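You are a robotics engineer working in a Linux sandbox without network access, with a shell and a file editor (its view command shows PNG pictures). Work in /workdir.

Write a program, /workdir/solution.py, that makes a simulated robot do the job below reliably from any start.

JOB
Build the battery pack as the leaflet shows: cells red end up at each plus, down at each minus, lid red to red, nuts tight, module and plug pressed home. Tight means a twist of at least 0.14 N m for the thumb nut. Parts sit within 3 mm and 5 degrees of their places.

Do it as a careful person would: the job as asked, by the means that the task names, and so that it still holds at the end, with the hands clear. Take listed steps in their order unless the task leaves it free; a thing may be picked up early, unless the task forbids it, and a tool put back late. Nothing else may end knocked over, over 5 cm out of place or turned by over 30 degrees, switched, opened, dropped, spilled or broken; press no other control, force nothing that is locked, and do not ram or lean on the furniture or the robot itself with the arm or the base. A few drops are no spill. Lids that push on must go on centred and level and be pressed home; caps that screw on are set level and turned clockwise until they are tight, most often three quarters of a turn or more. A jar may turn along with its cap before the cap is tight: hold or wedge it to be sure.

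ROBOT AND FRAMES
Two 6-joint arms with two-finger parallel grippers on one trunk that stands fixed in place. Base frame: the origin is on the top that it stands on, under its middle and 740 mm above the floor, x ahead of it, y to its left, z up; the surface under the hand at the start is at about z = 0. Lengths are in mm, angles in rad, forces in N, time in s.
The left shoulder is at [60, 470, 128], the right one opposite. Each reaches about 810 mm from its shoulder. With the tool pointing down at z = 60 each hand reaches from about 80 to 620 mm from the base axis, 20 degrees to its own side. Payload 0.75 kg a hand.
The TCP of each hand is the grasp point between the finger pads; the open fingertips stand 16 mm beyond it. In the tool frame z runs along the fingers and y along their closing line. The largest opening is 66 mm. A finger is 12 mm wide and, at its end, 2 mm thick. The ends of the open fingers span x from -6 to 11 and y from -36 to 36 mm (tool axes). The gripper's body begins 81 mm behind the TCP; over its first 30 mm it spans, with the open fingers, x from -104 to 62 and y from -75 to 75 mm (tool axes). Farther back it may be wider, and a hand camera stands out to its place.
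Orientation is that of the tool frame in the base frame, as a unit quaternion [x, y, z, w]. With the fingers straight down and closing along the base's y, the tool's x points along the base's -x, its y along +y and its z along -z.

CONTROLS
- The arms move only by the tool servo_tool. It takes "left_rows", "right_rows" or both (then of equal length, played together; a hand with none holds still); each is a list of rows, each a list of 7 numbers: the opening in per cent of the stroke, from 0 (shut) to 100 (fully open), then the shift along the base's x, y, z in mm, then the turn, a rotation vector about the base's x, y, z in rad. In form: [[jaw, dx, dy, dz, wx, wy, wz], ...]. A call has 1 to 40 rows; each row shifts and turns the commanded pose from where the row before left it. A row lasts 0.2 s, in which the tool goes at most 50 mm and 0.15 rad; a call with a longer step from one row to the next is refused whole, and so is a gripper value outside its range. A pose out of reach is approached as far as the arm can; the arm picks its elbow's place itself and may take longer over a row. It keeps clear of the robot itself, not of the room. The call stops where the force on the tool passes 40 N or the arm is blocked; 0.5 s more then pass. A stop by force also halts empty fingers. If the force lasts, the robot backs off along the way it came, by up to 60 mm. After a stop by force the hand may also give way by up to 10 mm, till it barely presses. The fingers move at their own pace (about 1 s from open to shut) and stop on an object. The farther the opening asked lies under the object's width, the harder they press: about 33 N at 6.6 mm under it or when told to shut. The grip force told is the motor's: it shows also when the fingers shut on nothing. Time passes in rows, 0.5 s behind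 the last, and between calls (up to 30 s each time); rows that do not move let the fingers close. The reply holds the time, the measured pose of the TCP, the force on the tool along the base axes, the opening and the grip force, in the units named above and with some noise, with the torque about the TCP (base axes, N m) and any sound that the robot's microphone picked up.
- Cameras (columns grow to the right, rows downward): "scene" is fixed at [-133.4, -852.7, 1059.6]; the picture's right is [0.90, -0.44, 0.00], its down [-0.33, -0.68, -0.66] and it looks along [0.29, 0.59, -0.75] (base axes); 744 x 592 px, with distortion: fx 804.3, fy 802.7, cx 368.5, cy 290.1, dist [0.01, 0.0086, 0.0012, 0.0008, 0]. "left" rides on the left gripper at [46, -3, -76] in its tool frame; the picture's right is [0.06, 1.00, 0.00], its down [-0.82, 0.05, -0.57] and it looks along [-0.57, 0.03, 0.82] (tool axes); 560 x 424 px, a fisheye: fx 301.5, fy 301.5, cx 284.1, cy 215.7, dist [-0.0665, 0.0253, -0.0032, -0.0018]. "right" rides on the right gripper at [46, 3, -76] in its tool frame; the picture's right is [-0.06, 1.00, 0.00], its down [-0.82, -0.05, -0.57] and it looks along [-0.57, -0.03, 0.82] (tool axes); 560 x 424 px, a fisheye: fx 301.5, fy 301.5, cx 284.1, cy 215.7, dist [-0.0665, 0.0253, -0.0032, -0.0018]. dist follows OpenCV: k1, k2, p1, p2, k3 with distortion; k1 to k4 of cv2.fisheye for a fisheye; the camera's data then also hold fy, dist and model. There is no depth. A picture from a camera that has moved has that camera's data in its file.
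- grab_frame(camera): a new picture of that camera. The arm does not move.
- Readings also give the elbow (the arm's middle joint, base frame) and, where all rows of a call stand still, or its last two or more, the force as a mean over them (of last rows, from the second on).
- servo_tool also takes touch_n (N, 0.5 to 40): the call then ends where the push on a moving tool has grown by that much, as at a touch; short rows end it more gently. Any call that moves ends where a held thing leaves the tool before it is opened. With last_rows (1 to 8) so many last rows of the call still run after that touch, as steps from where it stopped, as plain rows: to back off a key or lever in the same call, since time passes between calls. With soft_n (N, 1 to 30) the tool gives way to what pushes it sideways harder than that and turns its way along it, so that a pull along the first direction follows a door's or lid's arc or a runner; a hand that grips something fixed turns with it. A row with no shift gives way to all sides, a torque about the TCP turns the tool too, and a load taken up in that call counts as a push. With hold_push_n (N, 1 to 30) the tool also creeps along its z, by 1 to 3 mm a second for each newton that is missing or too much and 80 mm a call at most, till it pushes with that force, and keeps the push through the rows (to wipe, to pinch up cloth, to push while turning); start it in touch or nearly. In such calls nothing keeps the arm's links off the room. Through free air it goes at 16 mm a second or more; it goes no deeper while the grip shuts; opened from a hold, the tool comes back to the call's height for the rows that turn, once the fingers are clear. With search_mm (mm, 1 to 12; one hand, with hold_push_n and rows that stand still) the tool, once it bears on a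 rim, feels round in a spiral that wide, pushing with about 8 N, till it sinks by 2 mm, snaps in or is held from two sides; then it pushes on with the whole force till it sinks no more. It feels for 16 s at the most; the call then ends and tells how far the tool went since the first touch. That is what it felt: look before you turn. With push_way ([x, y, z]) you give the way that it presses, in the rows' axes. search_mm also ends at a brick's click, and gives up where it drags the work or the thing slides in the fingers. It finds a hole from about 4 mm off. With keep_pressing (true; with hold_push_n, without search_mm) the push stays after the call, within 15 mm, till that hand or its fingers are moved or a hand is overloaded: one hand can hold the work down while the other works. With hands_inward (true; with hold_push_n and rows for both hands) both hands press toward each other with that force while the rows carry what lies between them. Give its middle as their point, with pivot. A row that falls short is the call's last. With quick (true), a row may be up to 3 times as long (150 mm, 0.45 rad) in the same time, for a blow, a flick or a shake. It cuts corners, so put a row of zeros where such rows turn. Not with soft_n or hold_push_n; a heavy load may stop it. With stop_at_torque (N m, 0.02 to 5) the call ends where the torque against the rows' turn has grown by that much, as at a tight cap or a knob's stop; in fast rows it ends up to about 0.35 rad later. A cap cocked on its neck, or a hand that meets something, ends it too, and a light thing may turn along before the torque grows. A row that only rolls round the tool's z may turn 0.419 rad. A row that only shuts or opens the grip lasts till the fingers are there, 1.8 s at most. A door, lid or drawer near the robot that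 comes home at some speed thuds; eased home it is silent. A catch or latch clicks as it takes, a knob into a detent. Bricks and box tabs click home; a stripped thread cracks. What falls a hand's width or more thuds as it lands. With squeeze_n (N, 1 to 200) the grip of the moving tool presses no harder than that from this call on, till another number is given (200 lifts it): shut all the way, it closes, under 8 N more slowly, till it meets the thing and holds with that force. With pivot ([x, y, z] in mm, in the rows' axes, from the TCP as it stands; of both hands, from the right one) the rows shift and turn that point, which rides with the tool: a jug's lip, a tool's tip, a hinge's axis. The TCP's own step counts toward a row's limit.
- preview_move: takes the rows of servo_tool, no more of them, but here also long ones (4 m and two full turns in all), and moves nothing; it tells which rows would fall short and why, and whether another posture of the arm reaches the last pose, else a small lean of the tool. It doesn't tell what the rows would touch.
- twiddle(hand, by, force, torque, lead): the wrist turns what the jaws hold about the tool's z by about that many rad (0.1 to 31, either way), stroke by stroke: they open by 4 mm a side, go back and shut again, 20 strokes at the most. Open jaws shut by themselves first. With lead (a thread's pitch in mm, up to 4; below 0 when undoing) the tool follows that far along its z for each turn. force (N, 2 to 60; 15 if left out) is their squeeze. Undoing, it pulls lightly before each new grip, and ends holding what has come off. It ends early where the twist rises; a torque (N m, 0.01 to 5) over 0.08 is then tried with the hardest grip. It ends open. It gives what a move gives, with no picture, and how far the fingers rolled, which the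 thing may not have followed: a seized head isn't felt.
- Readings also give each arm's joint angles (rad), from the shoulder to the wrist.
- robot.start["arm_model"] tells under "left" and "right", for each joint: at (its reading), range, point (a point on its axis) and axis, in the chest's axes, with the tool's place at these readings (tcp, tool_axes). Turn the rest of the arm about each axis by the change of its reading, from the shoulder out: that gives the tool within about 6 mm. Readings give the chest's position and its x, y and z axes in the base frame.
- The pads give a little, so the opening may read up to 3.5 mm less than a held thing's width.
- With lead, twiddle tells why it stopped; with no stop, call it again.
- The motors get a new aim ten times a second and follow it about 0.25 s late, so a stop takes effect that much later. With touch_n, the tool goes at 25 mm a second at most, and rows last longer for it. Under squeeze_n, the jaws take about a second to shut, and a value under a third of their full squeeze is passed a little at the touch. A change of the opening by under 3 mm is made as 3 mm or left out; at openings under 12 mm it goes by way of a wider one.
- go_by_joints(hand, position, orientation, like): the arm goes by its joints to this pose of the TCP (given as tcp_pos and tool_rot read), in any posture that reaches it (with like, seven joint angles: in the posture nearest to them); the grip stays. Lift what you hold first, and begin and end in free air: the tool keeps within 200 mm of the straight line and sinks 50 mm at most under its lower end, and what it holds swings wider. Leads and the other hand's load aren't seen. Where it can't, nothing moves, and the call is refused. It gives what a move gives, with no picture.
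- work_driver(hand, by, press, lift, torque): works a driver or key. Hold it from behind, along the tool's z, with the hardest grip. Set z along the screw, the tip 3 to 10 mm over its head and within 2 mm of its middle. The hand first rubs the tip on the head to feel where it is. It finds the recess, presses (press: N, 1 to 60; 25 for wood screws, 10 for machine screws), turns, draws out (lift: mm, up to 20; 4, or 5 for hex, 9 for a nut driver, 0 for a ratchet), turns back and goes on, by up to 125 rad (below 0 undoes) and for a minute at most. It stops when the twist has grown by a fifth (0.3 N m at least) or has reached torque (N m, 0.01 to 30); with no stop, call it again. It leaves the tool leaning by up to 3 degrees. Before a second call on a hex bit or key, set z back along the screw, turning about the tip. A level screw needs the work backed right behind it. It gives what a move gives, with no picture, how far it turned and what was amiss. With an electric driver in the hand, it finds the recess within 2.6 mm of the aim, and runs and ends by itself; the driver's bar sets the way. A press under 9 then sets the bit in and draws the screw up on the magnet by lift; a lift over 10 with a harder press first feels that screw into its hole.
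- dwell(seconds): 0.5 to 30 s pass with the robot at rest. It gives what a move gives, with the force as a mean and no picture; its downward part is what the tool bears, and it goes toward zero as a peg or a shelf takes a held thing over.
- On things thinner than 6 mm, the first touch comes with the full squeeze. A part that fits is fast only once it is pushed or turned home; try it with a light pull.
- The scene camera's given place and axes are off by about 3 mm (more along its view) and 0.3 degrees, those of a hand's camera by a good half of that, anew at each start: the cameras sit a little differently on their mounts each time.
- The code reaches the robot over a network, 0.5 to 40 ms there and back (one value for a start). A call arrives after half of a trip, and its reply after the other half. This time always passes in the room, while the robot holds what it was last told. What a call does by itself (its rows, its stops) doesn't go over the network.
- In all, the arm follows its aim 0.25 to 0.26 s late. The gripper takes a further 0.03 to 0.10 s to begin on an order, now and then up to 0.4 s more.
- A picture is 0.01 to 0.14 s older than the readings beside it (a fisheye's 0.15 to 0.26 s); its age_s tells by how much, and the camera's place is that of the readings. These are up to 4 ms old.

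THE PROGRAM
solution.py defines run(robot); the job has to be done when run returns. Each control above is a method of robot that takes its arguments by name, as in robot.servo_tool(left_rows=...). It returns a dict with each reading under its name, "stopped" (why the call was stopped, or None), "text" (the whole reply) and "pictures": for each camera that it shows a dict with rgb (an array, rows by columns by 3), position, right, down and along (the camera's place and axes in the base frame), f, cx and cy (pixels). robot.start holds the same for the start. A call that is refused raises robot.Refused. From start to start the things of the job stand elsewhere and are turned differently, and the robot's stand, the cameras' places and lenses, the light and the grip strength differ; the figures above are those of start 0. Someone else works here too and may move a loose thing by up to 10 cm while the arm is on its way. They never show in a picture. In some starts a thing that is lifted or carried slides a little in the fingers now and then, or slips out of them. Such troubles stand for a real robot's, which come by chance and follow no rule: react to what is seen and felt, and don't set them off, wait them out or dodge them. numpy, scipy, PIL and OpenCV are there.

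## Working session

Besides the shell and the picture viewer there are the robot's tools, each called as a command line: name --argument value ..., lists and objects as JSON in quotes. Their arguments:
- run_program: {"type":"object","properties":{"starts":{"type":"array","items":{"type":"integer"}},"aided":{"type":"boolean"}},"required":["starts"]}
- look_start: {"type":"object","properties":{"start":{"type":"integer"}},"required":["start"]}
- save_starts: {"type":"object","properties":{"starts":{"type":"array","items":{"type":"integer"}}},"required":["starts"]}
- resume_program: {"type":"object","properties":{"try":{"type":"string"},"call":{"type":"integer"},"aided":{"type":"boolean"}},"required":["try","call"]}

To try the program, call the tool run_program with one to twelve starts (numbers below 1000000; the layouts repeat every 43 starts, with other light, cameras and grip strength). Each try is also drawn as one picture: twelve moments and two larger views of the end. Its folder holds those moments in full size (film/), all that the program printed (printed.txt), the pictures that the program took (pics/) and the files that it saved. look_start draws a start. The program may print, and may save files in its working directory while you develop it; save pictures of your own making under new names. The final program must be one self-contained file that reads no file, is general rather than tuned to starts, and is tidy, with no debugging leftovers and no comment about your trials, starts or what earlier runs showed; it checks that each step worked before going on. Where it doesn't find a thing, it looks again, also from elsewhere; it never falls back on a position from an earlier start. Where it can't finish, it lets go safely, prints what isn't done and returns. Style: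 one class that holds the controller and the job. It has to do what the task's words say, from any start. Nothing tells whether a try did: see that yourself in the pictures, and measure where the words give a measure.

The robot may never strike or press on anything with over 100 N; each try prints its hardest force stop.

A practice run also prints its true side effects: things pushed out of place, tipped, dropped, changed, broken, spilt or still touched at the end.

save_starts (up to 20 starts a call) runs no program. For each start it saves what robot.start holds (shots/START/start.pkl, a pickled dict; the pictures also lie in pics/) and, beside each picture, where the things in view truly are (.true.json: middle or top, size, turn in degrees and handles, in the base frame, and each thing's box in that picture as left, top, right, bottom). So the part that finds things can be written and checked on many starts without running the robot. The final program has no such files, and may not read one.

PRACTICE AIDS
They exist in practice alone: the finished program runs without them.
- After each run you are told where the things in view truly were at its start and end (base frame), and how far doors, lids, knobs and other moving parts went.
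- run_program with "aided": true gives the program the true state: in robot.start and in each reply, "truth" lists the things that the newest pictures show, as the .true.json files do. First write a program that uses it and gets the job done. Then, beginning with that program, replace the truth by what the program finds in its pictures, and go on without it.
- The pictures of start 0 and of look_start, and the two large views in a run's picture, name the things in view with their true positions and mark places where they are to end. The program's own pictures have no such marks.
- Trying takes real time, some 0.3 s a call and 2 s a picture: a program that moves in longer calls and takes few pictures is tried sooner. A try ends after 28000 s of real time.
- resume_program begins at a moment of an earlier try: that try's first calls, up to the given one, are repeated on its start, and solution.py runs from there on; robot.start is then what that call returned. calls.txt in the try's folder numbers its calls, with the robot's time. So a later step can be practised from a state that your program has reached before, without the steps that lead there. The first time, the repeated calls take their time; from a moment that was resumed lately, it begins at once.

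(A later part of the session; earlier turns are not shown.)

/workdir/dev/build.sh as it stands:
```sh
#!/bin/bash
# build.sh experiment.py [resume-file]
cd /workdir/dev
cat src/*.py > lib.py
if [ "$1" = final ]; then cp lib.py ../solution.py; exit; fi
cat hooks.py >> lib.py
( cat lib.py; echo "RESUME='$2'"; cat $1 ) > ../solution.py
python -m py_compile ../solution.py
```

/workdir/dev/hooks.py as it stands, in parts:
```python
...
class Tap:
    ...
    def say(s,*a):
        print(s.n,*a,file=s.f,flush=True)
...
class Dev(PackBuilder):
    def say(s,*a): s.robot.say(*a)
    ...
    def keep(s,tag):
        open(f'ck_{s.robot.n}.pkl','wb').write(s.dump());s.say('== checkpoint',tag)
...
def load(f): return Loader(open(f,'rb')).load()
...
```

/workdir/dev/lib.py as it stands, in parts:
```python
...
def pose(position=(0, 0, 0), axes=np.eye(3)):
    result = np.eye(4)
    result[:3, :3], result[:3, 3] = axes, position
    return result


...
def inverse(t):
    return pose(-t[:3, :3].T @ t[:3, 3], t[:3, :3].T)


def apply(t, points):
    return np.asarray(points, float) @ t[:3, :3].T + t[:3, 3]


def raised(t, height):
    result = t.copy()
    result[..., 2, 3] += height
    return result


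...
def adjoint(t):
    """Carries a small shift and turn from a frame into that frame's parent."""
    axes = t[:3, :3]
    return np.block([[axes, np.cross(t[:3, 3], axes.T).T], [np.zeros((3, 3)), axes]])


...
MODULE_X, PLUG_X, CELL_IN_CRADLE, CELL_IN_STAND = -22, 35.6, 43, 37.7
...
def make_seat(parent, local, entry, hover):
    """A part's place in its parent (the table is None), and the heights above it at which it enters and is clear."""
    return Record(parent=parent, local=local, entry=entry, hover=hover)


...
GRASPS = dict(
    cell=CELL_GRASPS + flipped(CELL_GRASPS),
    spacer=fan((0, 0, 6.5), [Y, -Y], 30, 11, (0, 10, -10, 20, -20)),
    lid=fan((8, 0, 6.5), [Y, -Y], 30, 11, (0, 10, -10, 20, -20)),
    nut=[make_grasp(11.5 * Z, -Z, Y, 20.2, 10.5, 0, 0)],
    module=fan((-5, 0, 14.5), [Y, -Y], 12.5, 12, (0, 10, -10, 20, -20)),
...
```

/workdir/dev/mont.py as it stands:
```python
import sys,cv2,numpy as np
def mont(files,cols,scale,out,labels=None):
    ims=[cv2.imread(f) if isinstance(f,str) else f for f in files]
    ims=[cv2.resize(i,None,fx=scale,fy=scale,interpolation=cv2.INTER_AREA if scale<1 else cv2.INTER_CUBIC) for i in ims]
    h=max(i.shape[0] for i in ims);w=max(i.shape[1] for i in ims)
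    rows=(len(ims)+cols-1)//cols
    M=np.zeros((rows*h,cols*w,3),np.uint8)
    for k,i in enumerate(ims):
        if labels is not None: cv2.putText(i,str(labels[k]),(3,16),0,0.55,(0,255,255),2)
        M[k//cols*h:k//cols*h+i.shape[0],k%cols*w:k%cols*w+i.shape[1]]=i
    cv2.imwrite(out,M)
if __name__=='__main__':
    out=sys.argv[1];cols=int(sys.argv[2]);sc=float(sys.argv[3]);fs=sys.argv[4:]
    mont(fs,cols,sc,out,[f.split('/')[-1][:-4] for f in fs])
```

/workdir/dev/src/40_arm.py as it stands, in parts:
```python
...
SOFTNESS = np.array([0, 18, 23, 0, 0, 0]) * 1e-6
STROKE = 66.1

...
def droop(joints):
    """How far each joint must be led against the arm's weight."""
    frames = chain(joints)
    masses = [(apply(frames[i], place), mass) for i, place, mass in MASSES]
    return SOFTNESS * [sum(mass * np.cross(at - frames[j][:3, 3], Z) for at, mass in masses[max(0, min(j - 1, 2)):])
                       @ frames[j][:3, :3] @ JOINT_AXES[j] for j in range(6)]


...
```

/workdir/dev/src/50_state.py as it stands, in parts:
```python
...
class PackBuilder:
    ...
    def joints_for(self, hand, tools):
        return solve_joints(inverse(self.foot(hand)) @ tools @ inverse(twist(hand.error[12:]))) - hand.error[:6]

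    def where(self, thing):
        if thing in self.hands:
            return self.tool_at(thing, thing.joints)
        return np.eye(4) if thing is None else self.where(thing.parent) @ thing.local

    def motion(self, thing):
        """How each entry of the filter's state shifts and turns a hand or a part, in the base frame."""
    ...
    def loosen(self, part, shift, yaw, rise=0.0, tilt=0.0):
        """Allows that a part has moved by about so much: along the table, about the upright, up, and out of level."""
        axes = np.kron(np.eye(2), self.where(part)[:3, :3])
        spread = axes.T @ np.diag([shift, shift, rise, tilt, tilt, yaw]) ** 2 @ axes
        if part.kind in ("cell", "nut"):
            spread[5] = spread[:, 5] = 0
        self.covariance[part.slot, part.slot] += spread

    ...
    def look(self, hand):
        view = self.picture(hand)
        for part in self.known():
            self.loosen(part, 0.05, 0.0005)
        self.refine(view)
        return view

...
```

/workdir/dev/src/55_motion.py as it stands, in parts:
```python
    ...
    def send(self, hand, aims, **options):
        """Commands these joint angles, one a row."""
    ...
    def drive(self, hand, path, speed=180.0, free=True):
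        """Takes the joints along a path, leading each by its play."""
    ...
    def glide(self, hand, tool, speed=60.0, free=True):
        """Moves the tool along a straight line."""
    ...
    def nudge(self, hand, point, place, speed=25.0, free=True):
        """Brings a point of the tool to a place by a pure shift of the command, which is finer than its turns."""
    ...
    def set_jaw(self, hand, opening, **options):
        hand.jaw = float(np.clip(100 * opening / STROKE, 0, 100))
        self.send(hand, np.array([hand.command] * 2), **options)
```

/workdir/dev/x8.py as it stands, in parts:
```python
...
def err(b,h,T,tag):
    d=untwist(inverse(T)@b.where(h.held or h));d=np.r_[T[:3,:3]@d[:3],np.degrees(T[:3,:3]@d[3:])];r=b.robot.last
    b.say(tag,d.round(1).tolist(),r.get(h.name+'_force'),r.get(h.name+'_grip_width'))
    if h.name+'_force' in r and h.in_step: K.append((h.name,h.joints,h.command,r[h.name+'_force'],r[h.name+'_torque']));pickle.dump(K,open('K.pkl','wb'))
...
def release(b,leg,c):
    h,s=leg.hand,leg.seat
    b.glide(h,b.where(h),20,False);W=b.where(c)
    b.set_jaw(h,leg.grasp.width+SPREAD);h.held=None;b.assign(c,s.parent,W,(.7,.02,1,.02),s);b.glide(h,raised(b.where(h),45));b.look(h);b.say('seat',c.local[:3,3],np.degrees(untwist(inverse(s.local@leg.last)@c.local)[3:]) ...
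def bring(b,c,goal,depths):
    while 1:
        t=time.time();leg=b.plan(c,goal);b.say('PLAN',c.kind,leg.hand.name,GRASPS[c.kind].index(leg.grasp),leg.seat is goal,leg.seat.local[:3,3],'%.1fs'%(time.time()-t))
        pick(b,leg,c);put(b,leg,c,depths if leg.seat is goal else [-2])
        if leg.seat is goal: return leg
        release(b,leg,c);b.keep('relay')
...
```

```bash
cd /workdir/dev; cat >> src/55_motion.py <<'EOF'
    def pushing(self, hand, joints, point, force):
        """The command with which the arm stays in this posture while a point of the tool pushes straight down."""
        lever = adjoint(pose(-apply(self.where(hand), point))) @ self.motion(hand)[:, hand.slot][:, :6]
        lead = -force * lever[2] * COMPLIANCE
        return joints + droop(joints) + hand.bias + lead + lead.clip(-hand.play, hand.play)

EOF
sed -i 's/^STROKE = 66.1/COMPLIANCE = np.array([2.6, 2.8, 3.2, 12, 15, 12]) * 1e-6\nSTROKE = 66.1/' src/40_arm.py
cat xs.py > x8.py; cat >> x8.py <<'EOF'
def experiment(b):
    L,h=b.hands;n=b.parts[10];g=GRASPS['nut'][0];sp,lid,n1,n2,mod,plug=b.parts[8:]
    def show(tag):
        r=b.robot.last;t=[t for t in r['truth'] if 'nut' in t['name'] and t['centre'][2]>50];c=[t for t in r['truth'] if 'cradle' in t['name']]
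        b.say(tag,'lag %.0f'%(1e3*(h.command-h.joints)[5]),'T',r['right_torque'][2],'F',r['right_force'],'w',h.opening,(b.where(h)@inverse(g.tool))[:3,3]-b.where(n)[:3,3] if n.parent is not h else '',[(x['centre'],x['yaw']) for x in t+c],r['stopped'] or '')
    def roll(a,step=.3,push=0,**o):
        k=int(np.ceil(abs(a)/step));q=b.pushing(h,np.r_[q0[:5],h.joints[5]],0*Z,push);q[5]=h.command[5]
        b.send(h,np.array([q+np.r_[0,0,0,0,0,a*min(i,k)/k] for i in range(0,k+3)]),**o)
    def at(q6):
        q=b.joints_for(h,b.where(n)@g.tool);q[5]=q6;return q
    q0=h.joints;roll(4.6,.3,6);tot=37.9;show('first');n.local[2,3]=85.2
    b.set_jaw(h,32);b.drive(h,[at(-2.5)],400);b.loosen(b.cradle,1,.01);b.look(h);b.drive(h,[at(-2.5)],30);show('aim');b.set_jaw(h,0);q0=h.joints;b.keep('near')
    while h.command[5]<2.4:
        a=.2;roll(a,.1,8);tot+=a;show('%.2f'%tot)
        if abs(b.robot.last['right_torque'][2])>.45: break
    b.set_jaw(h,32);b.glide(h,raised(b.where(h),45));b.keep('nut')
    for c,x in((mod,MODULE_X),(plug,PLUG_X)):
        leg=bring(b,c,make_seat(lid,pose((x,0,11)),8,38),[4]);h=leg.hand;b.keep('set');P=b.where(lid)@leg.seat.local@leg.last
        for F in (4,8,14,20,28,0):
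            q=b.pushing(h,h.joints,c.local[:3,3],F);b.send(h,np.linspace(h.command,q,5)[[1,2,3,4,4]]);err(b,h,P,'F%d'%F)
        b.loosen(c,.5,.02,2,.03);b.look(h);err(b,h,P,'seen')
        release(b,leg,c);b.keep(c.kind)
EOF
./build.sh x8.py /workdir/runs/019_start4/ck_315.pkl
```

```text
(no output)
```

resume_program --try "019_start4" --call 315 --aided true

```text
start 4: the program ran to its end; ended at 673 s after 24 calls; force stops 0; side effects: pack nut is still touched; picture: runs/023_start4/film.png
truly, at the start (base frame, mm): cell cradle middle [246.0, 34.0, 45.0], turned -90.0 degrees; teal cell middle [184.0, 251.0, 38.0], turned -65.0 degrees; teal cell middle [131.0, 268.0, 38.0], turned -15.0 degrees; teal cell middle [164.0, 200.0, 38.0], turned 35.0 degrees; teal cell middle [148.0, 234.0, 38.0], turned 85.0 degrees; teal cell middle [289.0, 329.0, 9.0], turned 11.0 degrees; teal cell middle [200.0, 217.0, 38.0], turned -175.0 degrees; yellow cell spacer middle [119.0, -115.0, 6.0], turned -44.0 degrees; contact lid middle [282.0, -250.0, 10.0], turned -81.0 degrees; thumb nut middle [324.0, -80.0, 8.0], turned 117.0 degrees; thumb nut middle [340.0, -219.0, 8.0], turned -103.0 degrees; blue protection module middle [287.0, 454.0, 9.0], turned 109.0 degrees; orange link plug middle [464.0, -217.0, 6.0], turned -162.0 degrees; battery pack leaflet middle [550.0, 44.0, 133.0], turned -94.0 degrees; cell stand middle [166.0, 243.0, 10.0], turned -65.0 degrees
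truly, at the end (base frame, mm): cell cradle middle [252.0, 34.0, 46.0], turned -88.0 degrees; teal cell middle [250.0, 88.0, 44.0], turned 129.0 degrees; teal cell middle [250.0, 66.0, 44.0], turned -37.0 degrees; teal cell middle [251.0, 44.0, 43.0], turned 87.0 degrees; teal cell middle [252.0, 22.0, 43.0], turned 54.0 degrees; teal cell middle [253.0, 1.0, 43.0], turned -76.0 degrees; teal cell middle [254.0, -21.0, 43.0], turned 147.0 degrees; yellow cell spacer middle [253.0, 34.0, 70.0], turned 92.0 degrees; contact lid middle [253.0, 34.0, 85.0], turned -88.0 degrees; thumb nut middle [256.0, -45.0, 94.0], turned 145.0 degrees; blue protection module middle [287.0, 454.0, 9.0], turned 109.0 degrees; orange link plug middle [464.0, -217.0, 6.0], turned -162.0 degrees; cell stand middle [166.0, 243.0, 10.0], turned -65.0 degrees; battery pack leaflet middle [550.0, 44.0, 133.0], turned -94.0 degrees
run_path>.Setback: the right arm was stopped: stopped in row 5 (right hand): the held thing left the tool; the commanded pose is now the measured one

calls 339 real 53 s
```

```bash
cd /workdir; cat $(ls -d runs/* | tail -1)/log.txt | cut -c1-220 | grep -v " fit " | sed 's/\.0\([],)]\)/\1/g' | grep -vE " (at|shut) "
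```

```text
316 first lag -10 T 0.08 F [-0.9, -1.8, 6] w 19.0 [-2.37  0.01 -0.71] [([252, -47, 93], -132), ([249, 32, 45], -88)] 
320 aim lag -6 T 0.0 F [1, 2.7, 0.4] w 31.9 [-0.66 -0.83 -1.36] [([252, -47, 93], -132), ([249, 32, 45], -88)] 
321 == checkpoint near
322 38.10 lag -7 T 0.08 F [0.3, -1, 9.5] w 19.3 [-2.13 -1.11 -1.37] [([252, -47, 93], -144), ([249, 32, 45], -88)] 
323 38.30 lag -2 T 0.17 F [-1.4, -1.4, 7.7] w 19.3 [-2.07 -1.09 -1.35] [([252, -47, 93], -155), ([249, 32, 45], -88)] 
324 38.50 lag -2 T 0.14 F [-1.4, -3.1, 8.3] w 19.3 [-1.94 -1.12 -1.41] [([252, -47, 93], -166), ([249, 32, 45], -88)] 
325 38.70 lag 1 T 0.15 F [0.4, -0.9, 8.1] w 19.6 [-1.84 -1.19 -2.11] [([252, -47, 93], -166), ([249, 32, 45], -88)] 
326 38.90 lag -7 T 0.01 F [0.4, -1.5, 8.1] w 19.0 [-2.26 -1.07 -2.84] [([252, -47, 93], -166), ([249, 32, 45], -88)] 
327 39.10 lag 2 T 0.21 F [0.2, -1.8, 6.9] w 19.0 [-1.58 -1.51 -3.1 ] [([251, -47, 93], -172), ([249, 32, 45], -88)] 
328 39.30 lag -7 T 0.05 F [0.4, -2.5, 8] w 19.3 [-0.59 -3.16 -3.46] [([251, -47, 93], -173), ([249, 32, 45], -88)] 
329 39.50 lag -3 T 0.2 F [-0.4, -3.6, 10.7] w 18.8 [-0.29 -5.13 -3.56] [([251, -47, 93], -173), ([249, 32, 45], -88)] 
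330 39.70 lag -3 T 0.11 F [-1, -7.3, 11.8] w 17.9 [-0.49 -7.41 -3.77] [([252, -47, 93], -173), ([249, 32, 45], -88)] 
331 39.90 lag -1 T 0.22 F [-2.5, -9.5, 12.7] w 16.8 [-2.05 -9.09 -4.49] [([252, -47, 93], -173), ([249, 32, 45], -88)] 
332 40.10 lag -4 T 0.1 F [-4.7, -14.2, 9.8] w 16.8 [-2.75 -9.65 -4.99] [([252, -47, 93], -175), ([250, 32, 46], -88)] 
333 40.30 lag -1 T 0.17 F [-5.4, -13, 9.5] w 14.8 [ -4.24 -10.8   -5.42] [([254, -46, 93], -176), ([250, 33, 46], -88)] 
334 40.50 lag -4 T 0.16 F [-5, -10.2, 7.3] w 14.6 [-6.14 -9.88 -5.32] [([254, -46, 93], 174), ([250, 33, 46], -88)] 
335 40.70 lag -6 T 0.1 F [-5.1, -11.9, 7.7] w 14.0 [-7.92 -9.18 -5.26] [([254, -46, 93], 168), ([251, 33, 46], -88)] 
336 40.90 lag -9 T -0.02 F [-7, -11, 8.5] w 10.9 [-9.68 -8.24 -4.79] [([255, -46, 94], 166), ([251, 33, 46], -88)] 
337 41.10 lag -11 T 0.08 F [-6.3, -10.8, 8.9] w 10.4 [-11.82  -6.24  -5.16] [([255, -46, 93], 160), ([251, 33, 46], -88)] 
338 41.30 lag -15 T 0.1 F [-5.5, -6.3, 9.7] w 10.4 [-13.42  -3.25  -5.36] [([254, -46, 93], 149), ([251, 33, 46], -88)] 
339 ! servo_tool ["right joints allow a turn about the tool's z of: [1.92, -4.014]", 'stopped in row 5 (right hand): the held thing left the tool; the commanded pose is now the measured one'] stopped in row 5 (right hand
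339 Traceback (most recent call last):
  File "solution.py", line 1116, in run
    experiment(b)
    ~~~~~~~~~~^^^
  File "solution.py", line 1164, in experiment
    a=.2;roll(a,.1,8);tot+=a;show('%.2f'%tot)
         ~~~~^^^^^^^^
  File "solution.py", line 1158, in roll
    b.send(h,np.array([q+np.r_[0,0,0,0,0,a*min(i,k)/k] for i in range(0,k+3)]),**o)
    ~~~~~~^^^^^^^^^^^^^^^^^^^^^^^^^^^^^^^^^^^^^^^^^^^^^^^^^^^^^^^^^^^^^^^^^^^^^^^^^
  File "solution.py", line 838, in send
    raise Setback(f"the {hand.name} arm was stopped: {reply['stopped']}")
<run_path>.Setback: the right arm was stopped: stopped in row 5 (right hand): the held thing left the tool; the commanded pose is now the measured one
```

```bash
cd /workdir/dev; python - <<'EOF'
s=open('x8.py').read()
s=s[:s.index("    q0=h.joints;roll(4.6")]+'''
    b.say([t for t in b.robot.start['truth'] if 'nut' in t['name']][0])
    for dz,push,step in ((0,0,.1),(0,0,.1),(0,0,.1),(-3,0,.1),(-3,0,.1),(-3,8,.1),(-3,8,.1),(-2,0,.4),(-2,0,.4),(-2,0,.4)):
        b.set_jaw(h,32);q=b.joints_for(h,raised(b.where(n)@g.tool,dz));q[5]=b.random.uniform(-1,-.6);b.drive(h,[q],400);b.loosen(b.cradle,1,.01);b.look(h)
        for k in range(2): b.nudge(h,10*Z,apply(raised(b.where(n)@g.tool,dz),10*Z))
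        b.set_jaw(h,0);q0=h.joints;show('grip');o=[]
        for k in range(8 if step<.2 else 2):
            roll(step,step,push);r=b.robot.last;o.append('%.2f/%.1f/%d'%(r['right_torque'][2],h.opening,[t['yaw'] for t in r['truth'] if 'nut' in t['name'] and t['centre'][2]>50][0]))
        b.say('   ',*o,r['right_finger_force'])
    b.set_jaw(h,32);b.glide(h,raised(b.where(h),15));b.look(h);b.glide(h,raised(b.where(h),30));b.keep('nut')
'''+s[s.index("    for c,x in((mod"):]
open('x8.py','w').write(s)
EOF
./build.sh x8.py /workdir/runs/023_start4/ck_321.pkl
```

```text
(no output)
```

resume_program --try "023_start4" --call 321 --aided true

```text
start 4: the program ran to its end; ended at 875 s after 157 calls; force stops 0; side effects: none; picture: runs/024_start4/film.png
truly, at the start (base frame, mm): cell cradle middle [246.0, 34.0, 45.0], turned -90.0 degrees; teal cell middle [184.0, 251.0, 38.0], turned -65.0 degrees; teal cell middle [131.0, 268.0, 38.0], turned -15.0 degrees; teal cell middle [164.0, 200.0, 38.0], turned 35.0 degrees; teal cell middle [148.0, 234.0, 38.0], turned 85.0 degrees; teal cell middle [289.0, 329.0, 9.0], turned 11.0 degrees; teal cell middle [200.0, 217.0, 38.0], turned -175.0 degrees; yellow cell spacer middle [119.0, -115.0, 6.0], turned -44.0 degrees; contact lid middle [282.0, -250.0, 10.0], turned -81.0 degrees; thumb nut middle [324.0, -80.0, 8.0], turned 117.0 degrees; thumb nut middle [340.0, -219.0, 8.0], turned -103.0 degrees; blue protection module middle [287.0, 454.0, 9.0], turned 109.0 degrees; orange link plug middle [464.0, -217.0, 6.0], turned -162.0 degrees; battery pack leaflet middle [550.0, 44.0, 133.0], turned -94.0 degrees; cell stand middle [166.0, 243.0, 10.0], turned -65.0 degrees
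truly, at the end (base frame, mm): cell cradle middle [264.0, 44.0, 45.0], turned -79.0 degrees; teal cell middle [254.0, 98.0, 43.0], turned 138.0 degrees; teal cell middle [258.0, 76.0, 43.0], turned -28.0 degrees; teal cell middle [263.0, 55.0, 43.0], turned 96.0 degrees; teal cell middle [267.0, 33.0, 42.0], turned 63.0 degrees; teal cell middle [271.0, 12.0, 42.0], turned -67.0 degrees; teal cell middle [275.0, -10.0, 42.0], turned 156.0 degrees; yellow cell spacer middle [265.0, 44.0, 69.0], turned 101.0 degrees; contact lid middle [265.0, 45.0, 84.0], turned -79.0 degrees; thumb nut middle [279.0, -33.0, 93.0], turned -177.0 degrees; thumb nut middle [340.0, -219.0, 8.0], turned -103.0 degrees; blue protection module middle [341.0, 490.0, 9.0], turned 103.0 degrees; orange link plug middle [464.0, -217.0, 6.0], turned -162.0 degrees; cell stand middle [166.0, 243.0, 10.0], turned -65.0 degrees; battery pack leaflet middle [550.0, 44.0, 133.0], turned -94.0 degrees
.py", line 1040, in plan
    raise Setback(f"no way to bring the {part.kind} to its place")
<run_path>.Setback: no way to bring the plug to its place

calls 478 real 203 s
```

```bash
cd /workdir; cat $(ls -d runs/* | tail -1)/log.txt | cut -c1-320 | grep -v " fit " | sed 's/\.0\([],)]\)/\1/g' | grep -vE " (at|shut) "
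```

```text
321 {'name': 'thumb nut', 'centre': [251, -47, 93], 'size': [21, 21, 16], 'yaw': -132, 'tilt': 0, 'foot_top_z': [85, 101]}
327 grip lag -16 T -0.05 F [-0.8, 3.4, 0.7] w 19.3 [-1.25  1.87  0.68] [([252, -47, 93], -132), ([249, 32, 45], -88)] 
335     0.12/19.3/-135 0.06/19.3/-140 0.08/19.3/-145 0.12/19.0/-149 0.10/19.0/-154 0.14/19.0/-158 0.12/19.3/-163 0.23/19.3/-168 26.8
341 grip lag -9 T 0.03 F [-1, -2.9, -0.5] w 19.0 [-1.11 -0.21 -0.88] [([252, -47, 93], -168), ([249, 32, 45], -88)] 
349     0.18/19.0/-170 0.21/19.0/-173 0.26/19.3/-174 0.16/19.0/-174 0.14/18.8/-174 0.27/18.8/-175 0.16/18.2/-175 0.13/17.6/-174 26.8
355 grip lag -14 T -0.05 F [-1.2, 0.9, 2.6] w 19.6 [-1.09  1.36  0.51] [([255, -46, 93], -174), ([251, 33, 45], -87)] 
363     0.14/19.6/-175 0.09/19.3/-175 0.08/19.0/-175 0.23/19.0/-175 0.27/19.3/-178 0.25/19.3/-178 0.12/19.0/-179 0.21/18.8/-179 26.6
369 grip lag -11 T 0.0 F [-3, -5.9, 0.6] w 19.3 [-0.26 -1.2  -2.89] [([256, -46, 93], -178), ([252, 33, 45], -87)] 
377     0.17/19.0/-178 0.20/19.0/-179 0.20/19.0/-179 0.08/18.8/-179 0.21/18.5/-179 0.27/18.5/-180 0.18/18.2/-180 0.10/17.6/-180 27.0
383 grip lag -14 T 0.03 F [-0.3, 1.4, 0.4] w 19.3 [-0.38  0.03 -3.08] [([256, -46, 93], -180), ([252, 33, 45], -87)] 
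391     0.19/19.3/-180 0.15/19.6/180 0.09/19.3/180 0.12/19.0/180 0.24/19.0/180 0.23/19.0/179 0.17/19.3/179 0.18/19.0/179 27.2
397 grip lag -15 T 0.05 F [-0.1, -1, 0.5] w 19.3 [-1.29  0.53 -2.53] [([257, -46, 93], 179), ([252, 33, 45], -87)] 
405     0.22/19.3/179 0.19/19.6/178 0.13/19.3/178 0.11/19.3/178 0.25/19.0/178 0.23/19.0/178 0.23/19.3/178 0.10/19.0/177 26.8
411 grip lag -14 T 0.01 F [0.7, -4.8, -0.2] w 19.3 [-0.24  6.6   1.27] [([262, -39, 94], 180), ([254, 40, 46], -84)] 
419     0.15/19.6/180 0.17/19.6/179 0.10/19.3/179 0.16/19.0/179 0.24/19.3/179 0.22/19.3/179 0.16/19.6/179 0.10/19.3/178 27.3
425 grip lag -19 T -0.03 F [-4.4, -5.4, 0.5] w 19.0 [ 0.11  1.04 -1.85] [([263, -39, 93], 178), ([255, 40, 46], -85)] 
427     0.19/18.8/178 0.05/16.8/-180 26.4
433 grip lag -18 T -0.04 F [-1.9, -1.6, 0.6] w 19.3 [ 0.76  1.04 -1.2 ] [([268, -37, 93], 180), ([258, 41, 45], -83)] 
435     0.16/19.3/180 0.08/17.6/-179 26.4
441 grip lag -20 T -0.07 F [-2.5, -1.1, 1.3] w 19.0 [-0.76  0.29 -1.32] [([272, -36, 93], -179), ([260, 42, 45], -82)] 
443     0.18/18.8/-179 0.03/16.8/-177 27.0
447 == checkpoint nut
447 PLAN module left 0 True [-22.   0.  11.] 0.0s
458 held [0. 0. 0. 0. 0. 0.] 0.0
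464 low [-1.4, -0.5, 0.9, -0, -0.2, -0.3] None None
465 low2 [1.5, 0.1, -0.6, -0.1, -0.1, 0.2] [0.3, -0.6, 2.2] 0.0
466 to 4 [-0.6, 0.3, 3.2, 0.1, 0, -0.2] [1, 0, 1.8] 0.0
467 seen [-1.6, 0.6, 3.3, -0, 0, -0.4] None None
467 == checkpoint set
468 F4 [-2.5, 2.6, -0.8, 0.5, 0.2, -0.5] [0.5, -1.1, 0.1] 0.0
469 F8 [-3.6, 3.7, -2.9, 0.5, 0.5, -0.5] [0.6, -2.4, 7.4] 0.0
470 F14 [-3.7, 3.6, -2.9, 0.4, 0.3, -0.5] [1.1, -2.1, 11.5] 0.0
471 F20 [-3.8, 3.6, -2.9, 0.2, 0.3, -0.4] [2.4, -2.8, 18.4] 0.0
472 F28 [-3.8, 3.6, -3, 0.1, 0.2, -0.4] [1.8, -2.9, 24] 0.0
473 F0 [-3.6, 3.6, -2.9, -0, 0.3, -0.3] [2, -3.2, 2.2] 0.0
474 seen [-4.4, 3.9, -2.8, 0, 0.3, -0.5] None None
478 seat [-26.14  -3.2    8.23] [-0.28  0.05 -0.62]
478 == checkpoint module
478 Traceback (most recent call last):
  File "solution.py", line 1116, in run
    experiment(b)
    ~~~~~~~~~~^^^
  File "solution.py", line 1172, in experiment
    leg=bring(b,c,make_seat(lid,pose((x,0,11)),8,38),[4]);h=leg.hand;b.keep('set');P=b.where(lid)@leg.seat.local@leg.last
  File "solution.py", line 1147, in bring
    t=time.time();leg=b.plan(c,goal);b.say('PLAN',c.kind,leg.hand.name,GRASPS[c.kind].index(leg.grasp),leg.seat is goal,leg.seat.local[:3,3],'%.1fs'%(time.time()-t))
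                      ~~~~~~^^^^^^^^
  File "solution.py", line 1040, in plan
    raise Setback(f"no way to bring the {part.kind} to its place")
<run_path>.Setback: no way to bring the plug to its place
```

```bash
cd /workdir/dev; python - <<'EOF'
import glob,json,pickle,numpy as np
for s in (0,4,10,20):
    d=pickle.load(open(f'../shots/{s}/start.pkl','rb'));p=d['pictures']['scene'];print({k:v for k,v in p.items() if k!='rgb'})
    print(d['left_tcp_pos'],d['right_tcp_pos'])
P=np.array([[pickle.load(open(f'../shots/{s}/start.pkl','rb'))[h+'_tcp_pos'] for h in('left','right')] for s in range(43)]);print(P.min(0),P.max(0))
EOF
python mont.py m1.png 3 .55 ../shots/{0,10,20,31,38,17}/pics/000_scene.png
```

```text
{'position': array([-133.4, -852.7, 1059.6]), 'right': array([ 0.8999, -0.4361,  0.    ]), 'down': array([-0.329 , -0.6788, -0.6565]), 'along': array([ 0.2863,  0.5908, -0.7543]), 'f': 804.3, 'cx': 368.5, 'cy': 290.1, 'fy': 802.7, 'dist': array([0.01  , 0.0086, 0.0012, 0.0008, 0.    ]), 'model': 'radial', 'age_s': 0.027}
[287.8, 5.3, 212.5] [310.5, -280.6, 272.2]
{'position': array([-193.8,  589.1,  834.1]), 'right': array([-0.7387, -0.674 ,  0.    ]), 'down': array([-0.5015,  0.5496, -0.6681]), 'along': array([ 0.4503, -0.4936, -0.744 ]), 'f': 799.2, 'cx': 368.5, 'cy': 290.1, 'fy': 797.6, 'dist': array([0.01  , 0.0086, 0.0012, 0.0008, 0.    ]), 'model': 'radial', 'age_s': 0.063}
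[319.6, 150.6, 275.0] [328.3, -129.3, 274.4]
{'position': array([-353.8, -619.2,  424.4]), 'right': array([ 0.7947, -0.6071,  0.    ]), 'down': array([-0.2072, -0.2712, -0.94  ]), 'along': array([ 0.5706,  0.747 , -0.3413]), 'f': 764.0, 'cx': 368.5, 'cy': 290.1, 'fy': 762.5, 'dist': array([0.01  , 0.0086, 0.0012, 0.0008, 0.    ]), 'model': 'radial', 'age_s': 0.026}
[290.1, 203.1, 297.9] [287.2, -12.4, 212.7]
{'position': array([-330.8,  466.2,  680.1]), 'right': array([-0.6344, -0.773 ,  0.    ]), 'down': array([-0.4571,  0.3751, -0.8065]), 'along': array([ 0.6234, -0.5116, -0.5913]), 'f': 804.3, 'cx': 368.5, 'cy': 290.1, 'fy': 802.7, 'dist': array([0.01  , 0.0086, 0.0012, 0.0008, 0.    ]), 'model': 'radial', 'age_s': 0.111}
[342.7, 82.2, 213.2] [340.6, -286.7, 241.8]
[[ 275.3    3.5  212. ]
 [ 280.4 -460.   212.1]] [[440.6 471.4 335.8]
 [383.8   7.7 319. ]]
```

View /workdir/dev/m1.png

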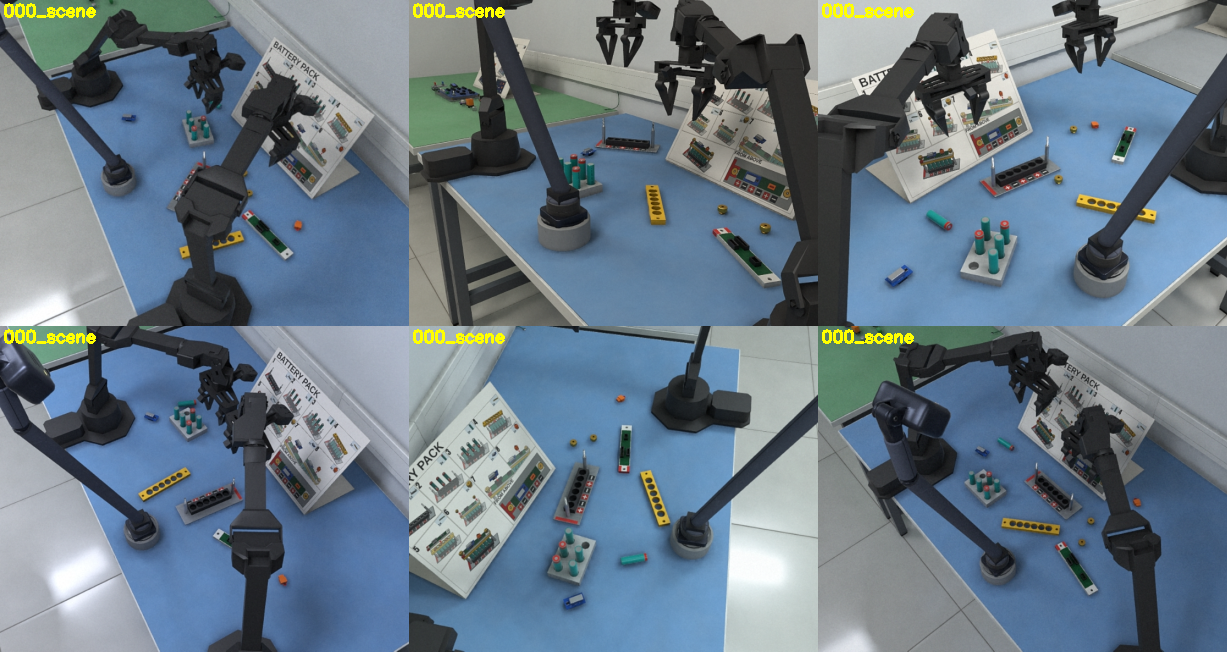

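```bash
cd /workdir/dev; ls; wc -l src/*; cat build.sh; cat src/10_geometry* src/20_parts*
```

```text
a3.py
a6.py
a7.py
a8.py
a9.py
b1.py
b2.py
b3.py
b4.py
b5.py
b6.py
ba.py
ba6.pkl
base.py
build.sh
c1.py
c2.py
cal21.pkl
cal28.pkl
cal35.pkl
cal4.pkl
e1.py
e2.py
e3.py
e4.py
fake.py
hooks.py
k1.py
k2.py
k3.py
kin.py
lib.py
m1.png
m2.png
m3.png
mont.py
pal.pkl
pal.py
plot.py
shapes.py
show.py
src
v0.py
v1.py
x1.py
x2.py
x3.py
x4.py
x5.py
x6.py
x7.py
x8.py
x9.py
xs.py
  101 src/10_geometry.py
  108 src/20_parts.py
  254 src/30_vision.py
   89 src/40_arm.py
   48 src/45_grasps.py
  200 src/50_state.py
  108 src/55_motion.py
  135 src/60_plan.py
 1043 total
#!/bin/bash
# build.sh experiment.py [resume-file]
cd /workdir/dev
cat src/*.py > lib.py
if [ "$1" = final ]; then cp lib.py ../solution.py; exit; fi
cat hooks.py >> lib.py
( cat lib.py; echo "RESUME='$2'"; cat $1 ) > ../solution.py
python -m py_compile ../solution.py
"""Builds the battery pack with two soft arms and their hand cameras.

The parts are found by colour and then followed by their edges. One Kalman filter holds the places of all parts and
the errors of both arms, so every picture also calibrates the arm that took it. Lengths are in mm, angles in rad.
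"""
from types import SimpleNamespace

import cv2
import numpy as np
from scipy.spatial.transform import Rotation

X, Y, Z = np.eye(3)


class Record(SimpleNamespace):
    """Named fields; two records are the same only if they are one."""
    __eq__, __ne__, __hash__ = object.__eq__, object.__ne__, object.__hash__


# ---------------------------------------------------------------- poses and lenses

def turn(vector):
    return cv2.Rodrigues(np.asarray(vector, float))[0]


def pose(position=(0, 0, 0), axes=np.eye(3)):
    result = np.eye(4)
    result[:3, :3], result[:3, 3] = axes, position
    return result


def spin(axis, angle):
    return pose(axes=turn(axis * angle))


def inverse(t):
    return pose(-t[:3, :3].T @ t[:3, 3], t[:3, :3].T)


def apply(t, points):
    return np.asarray(points, float) @ t[:3, :3].T + t[:3, 3]


def raised(t, height):
    result = t.copy()
    result[..., 2, 3] += height
    return result


def twist(v):
    return pose(v[:3], turn(v[3:]))


def untwist(t):
    return np.r_[t[:3, 3], Rotation.from_matrix(t[:3, :3]).as_rotvec()]


def adjoint(t):
    """Carries a small shift and turn from a frame into that frame's parent."""
    axes = t[:3, :3]
    return np.block([[axes, np.cross(t[:3, 3], axes.T).T], [np.zeros((3, 3)), axes]])


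def length(v):
    return np.linalg.norm(v, axis=-1)


def unit(v):
    return v / np.maximum(length(v), 1e-12)[..., None]


def lens_of(picture):
    return Record(f=np.array([picture["f"], picture.get("fy", picture["f"])]),
                  centre=np.array([picture["cx"], picture["cy"]]), k=np.asarray(picture["dist"], float))


def camera_pose(picture):
    axes = np.column_stack([picture[name] for name in ("right", "down", "along")])
    return pose(picture["position"], Rotation.from_matrix(axes).as_matrix())


def fisheye_gain(lens, angle):
    s = np.minimum(angle * angle, 1.96)
    return 1 + s * (lens.k[0] + s * (lens.k[1] + s * (lens.k[2] + s * lens.k[3])))


def project(lens, points):
    """Pixels of points given in the camera's frame."""
    radius = np.maximum(np.hypot(points[..., 0], points[..., 1]), 1e-9)
    angle = np.arctan2(radius, points[..., 2])
    return points[..., :2] * (angle * fisheye_gain(lens, angle) / radius)[..., None] * lens.f + lens.centre


def rays(lens, pixels):
    """Unit rays through pixels, in the camera's frame."""
    flat = (np.asarray(pixels, float) - lens.centre) / lens.f
    angle = radius = np.maximum(length(flat), 1e-9)
    for _ in range(5):
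        angle = radius / fisheye_gain(lens, angle)
    return np.concatenate([flat * (np.sin(angle) / radius)[..., None], np.cos(angle)[..., None]], -1)


# ---------------------------------------------------------------- the parts

TABLE, STEEL, BLACK, RED, WHITE, YELLOW, GREEN, TEAL, BRASS, ORANGE, BLUE, GREY, DARK, PIT, ANY = range(15)
SOCKETS = (np.arange(6) - 2.5) * 22.15
STUDS = (-79.1, 79.1)
STAND_HOLES = [(x, y) for x in (-38, 0, 38) for y in (-20, 20)]
PLATE_TOP, BLOCK_TOP, STAND_TOP, POST_TOP, STUD_TOP = 5.1, 23.1, 20, 62.7, 91
CELL_HALF, SPACER_HEIGHT, LID_HEIGHT, HEADER_TOP = 32.5, 12, 10.3, 19
MODULE_X, PLUG_X, CELL_IN_CRADLE, CELL_IN_STAND = -22, 35.6, 43, 37.7


def box(colour, x, y, z):
    return [0, colour, *[(a + b) / 2 for a, b in (x, y, z)], *[abs(b - a) / 2 for a, b in (x, y, z)]]


def disc(colour, x, y, radius, z):
    return [1, colour, x, y, (z[0] + z[1]) / 2, radius, radius, abs(z[1] - z[0]) / 2]


def span(width, middle=0.0):
    return middle - width / 2, middle + width / 2


def paint(z, layer=1):
    return z + 0.02 * (layer - 1), z + 0.02 * layer


def make_shape(solids, step=1.25):
    """A part made of boxes and upright cylinders, with points along all its edges."""
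    def along(half):
        count = max(1, int(2 * half / step))
        return (2 * np.arange(count) + 1) / count - 1

    solids, rows = np.array(solids, float), []
    for i, (is_round, colour, *_, hx, hy, hz) in enumerate(solids):
        levels, heights = (1,) if hz < 0.1 else (1, -1), along(hz) if hz > 1 else ()
        if is_round:
            rows += [(i, 0, np.cos(a), np.sin(a), z, -np.sin(a), np.cos(a), 0)
                     for z in levels for a in np.pi * along(np.pi * hx)]
            rows += [(i, side, 0, 0, z, 0, 0, 1) for side in (1, -1) for z in heights]
        elif colour != ANY:
            for side in (1, -1):
                rows += [(i, 0, t, side, z, 1, 0, 0) for z in levels for t in along(hx)]
                rows += [(i, 0, side, t, z, 0, 1, 0) for z in levels for t in along(hy)]
                rows += [(i, 0, side, y, t, 0, 0, 1) for y in (1, -1) for t in heights]
    rows, centre, half = np.reshape(rows, (-1, 8)), solids[:, 2:5], solids[:, 5:8]
    low, high = (centre - half).min(0), (centre + half).max(0)
    return Record(round=solids[:, 0] > 0, colour=solids[:, 1].astype(int), centre=centre, half=half, step=step,
                  own=rows[:, 0].astype(int), side=rows[:, 1], at=rows[:, 2:5], tangent=rows[:, 5:8],
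                  low=low, high=high, middle=(low + high) / 2, radius=length(high - low) / 2)


def cradle_solids():
    solids = [box(STEEL, span(196), span(72), (0, PLATE_TOP)),
              box(BLACK, span(137.3), span(30.4), (PLATE_TOP, BLOCK_TOP)),
              box(RED, span(9.5, -93.35), span(60.8), paint(PLATE_TOP))]
    for i, x in enumerate(SOCKETS):
        solids += [disc(PIT, x, 0, 10.4, paint(BLOCK_TOP)),
                   box(DARK if i % 2 else RED, span(16.3, x), span(16.2, -25.2), paint(PLATE_TOP)),
                   box(WHITE, span(11, x), span(2.7, -25.2), paint(PLATE_TOP, 2))]
        if i % 2 == 0:
            solids += [box(WHITE, span(2.7, x), span(11, -25.2), paint(PLATE_TOP, 2))]
    for x in STUDS:
        solids += [disc(STEEL, x, 0, 5.1, (PLATE_TOP, POST_TOP)), disc(STEEL, x, 0, 2.4, (POST_TOP, STUD_TOP))]
    return solids


def lid_solids():
    solids = [box(WHITE, span(174), span(30), (0, LID_HEIGHT)), box(GREEN, span(134.1), span(27.6), paint(LID_HEIGHT))]
    solids += [box(RED, (-87.02, -68.1), (7.4 * side, 15.02 * side), (0, LID_HEIGHT + 0.02)) for side in (1, -1)]
    solids += [disc(DARK, x, 0, 3.6, paint(LID_HEIGHT)) for x in STUDS]
    for x, y, long, wide in ((MODULE_X, 8.5, 36.4, 9.4), (MODULE_X, -8.5, 24.5, 9.2), (PLUG_X, 0, 17.8, 11.7)):
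        solids += [box(BLACK, span(long, x), span(wide, y), (LID_HEIGHT + 0.02, HEADER_TOP)),
                   box(PIT, span(long - 3, x), span(wide - 3, y), paint(HEADER_TOP))]
    return solids


SHAPES = {kind: make_shape(solids) for kind, solids in dict(
    cradle=cradle_solids(),
    stand=[box(GREY, span(116), span(80), (0, STAND_TOP))]
    + [disc(DARK, x, y, 9.9, paint(STAND_TOP)) for x, y in STAND_HOLES],
    cell=[disc(TEAL, 0, 0, 9, span(2 * CELL_HALF)), disc(RED, 0, 0, 9.03, (25.2, 30.8)),
          disc(RED, 0, 0, 8, paint(CELL_HALF)), disc(STEEL, 0, 0, 3.4, paint(CELL_HALF, 2)),
          disc(STEEL, 0, 0, 6.9, (-CELL_HALF - 0.25, -CELL_HALF))],
    spacer=[box(YELLOW, span(174), span(30), (0, SPACER_HEIGHT))]
    + [disc(ANY, x, 0, 10.2, paint(SPACER_HEIGHT)) for x in SOCKETS]
    + [disc(ANY, x, 0, 3.6, paint(SPACER_HEIGHT)) for x in STUDS],
    lid=lid_solids(),
    nut=[disc(BRASS, 0, 0, 10.1, (6.9, 16)), disc(BRASS, 0, 0, 6.7, (0, 6.9)), disc(PIT, 0, 0, 2.7, paint(16))],
    module=[box(BLUE, span(46), span(26), (8.1, 9.3)), box(STEEL, span(29.4, -5), span(12.5), (9.3, 18.2)),
            box(BLACK, span(7.2, 16.2), span(5.1), (9.3, 10.5)), box(BLACK, span(32.4), span(4.5, 8.5), (0, 8.1)),
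            box(BLACK, span(20.5), span(4.5, -8.5), (0, 8.1))],
    plug=[box(ORANGE, span(18.6), span(11.4), (8.1, 22.5)), box(ORANGE, span(14), span(7.1), (0, 8.1)),
          box(ANY, span(12), span(3), (22.5, 32))]).items()}


def gaps(shape, points):
    """Signed distance from points, given in the part's frame, to the part."""
    nearest = np.full(points.shape[:-1], np.inf)
    for is_round, centre, half in zip(shape.round, shape.centre, shape.half):
        if half[2] > 0.2:
            out = abs(points - centre) - half
            if is_round:
                out[..., 0], out[..., 1] = length(points[..., :2] - centre[:2]) - half[0], -np.inf
            nearest = np.minimum(nearest, length(np.maximum(out, 0)) + np.minimum(out.max(-1), 0))
    return nearest
```

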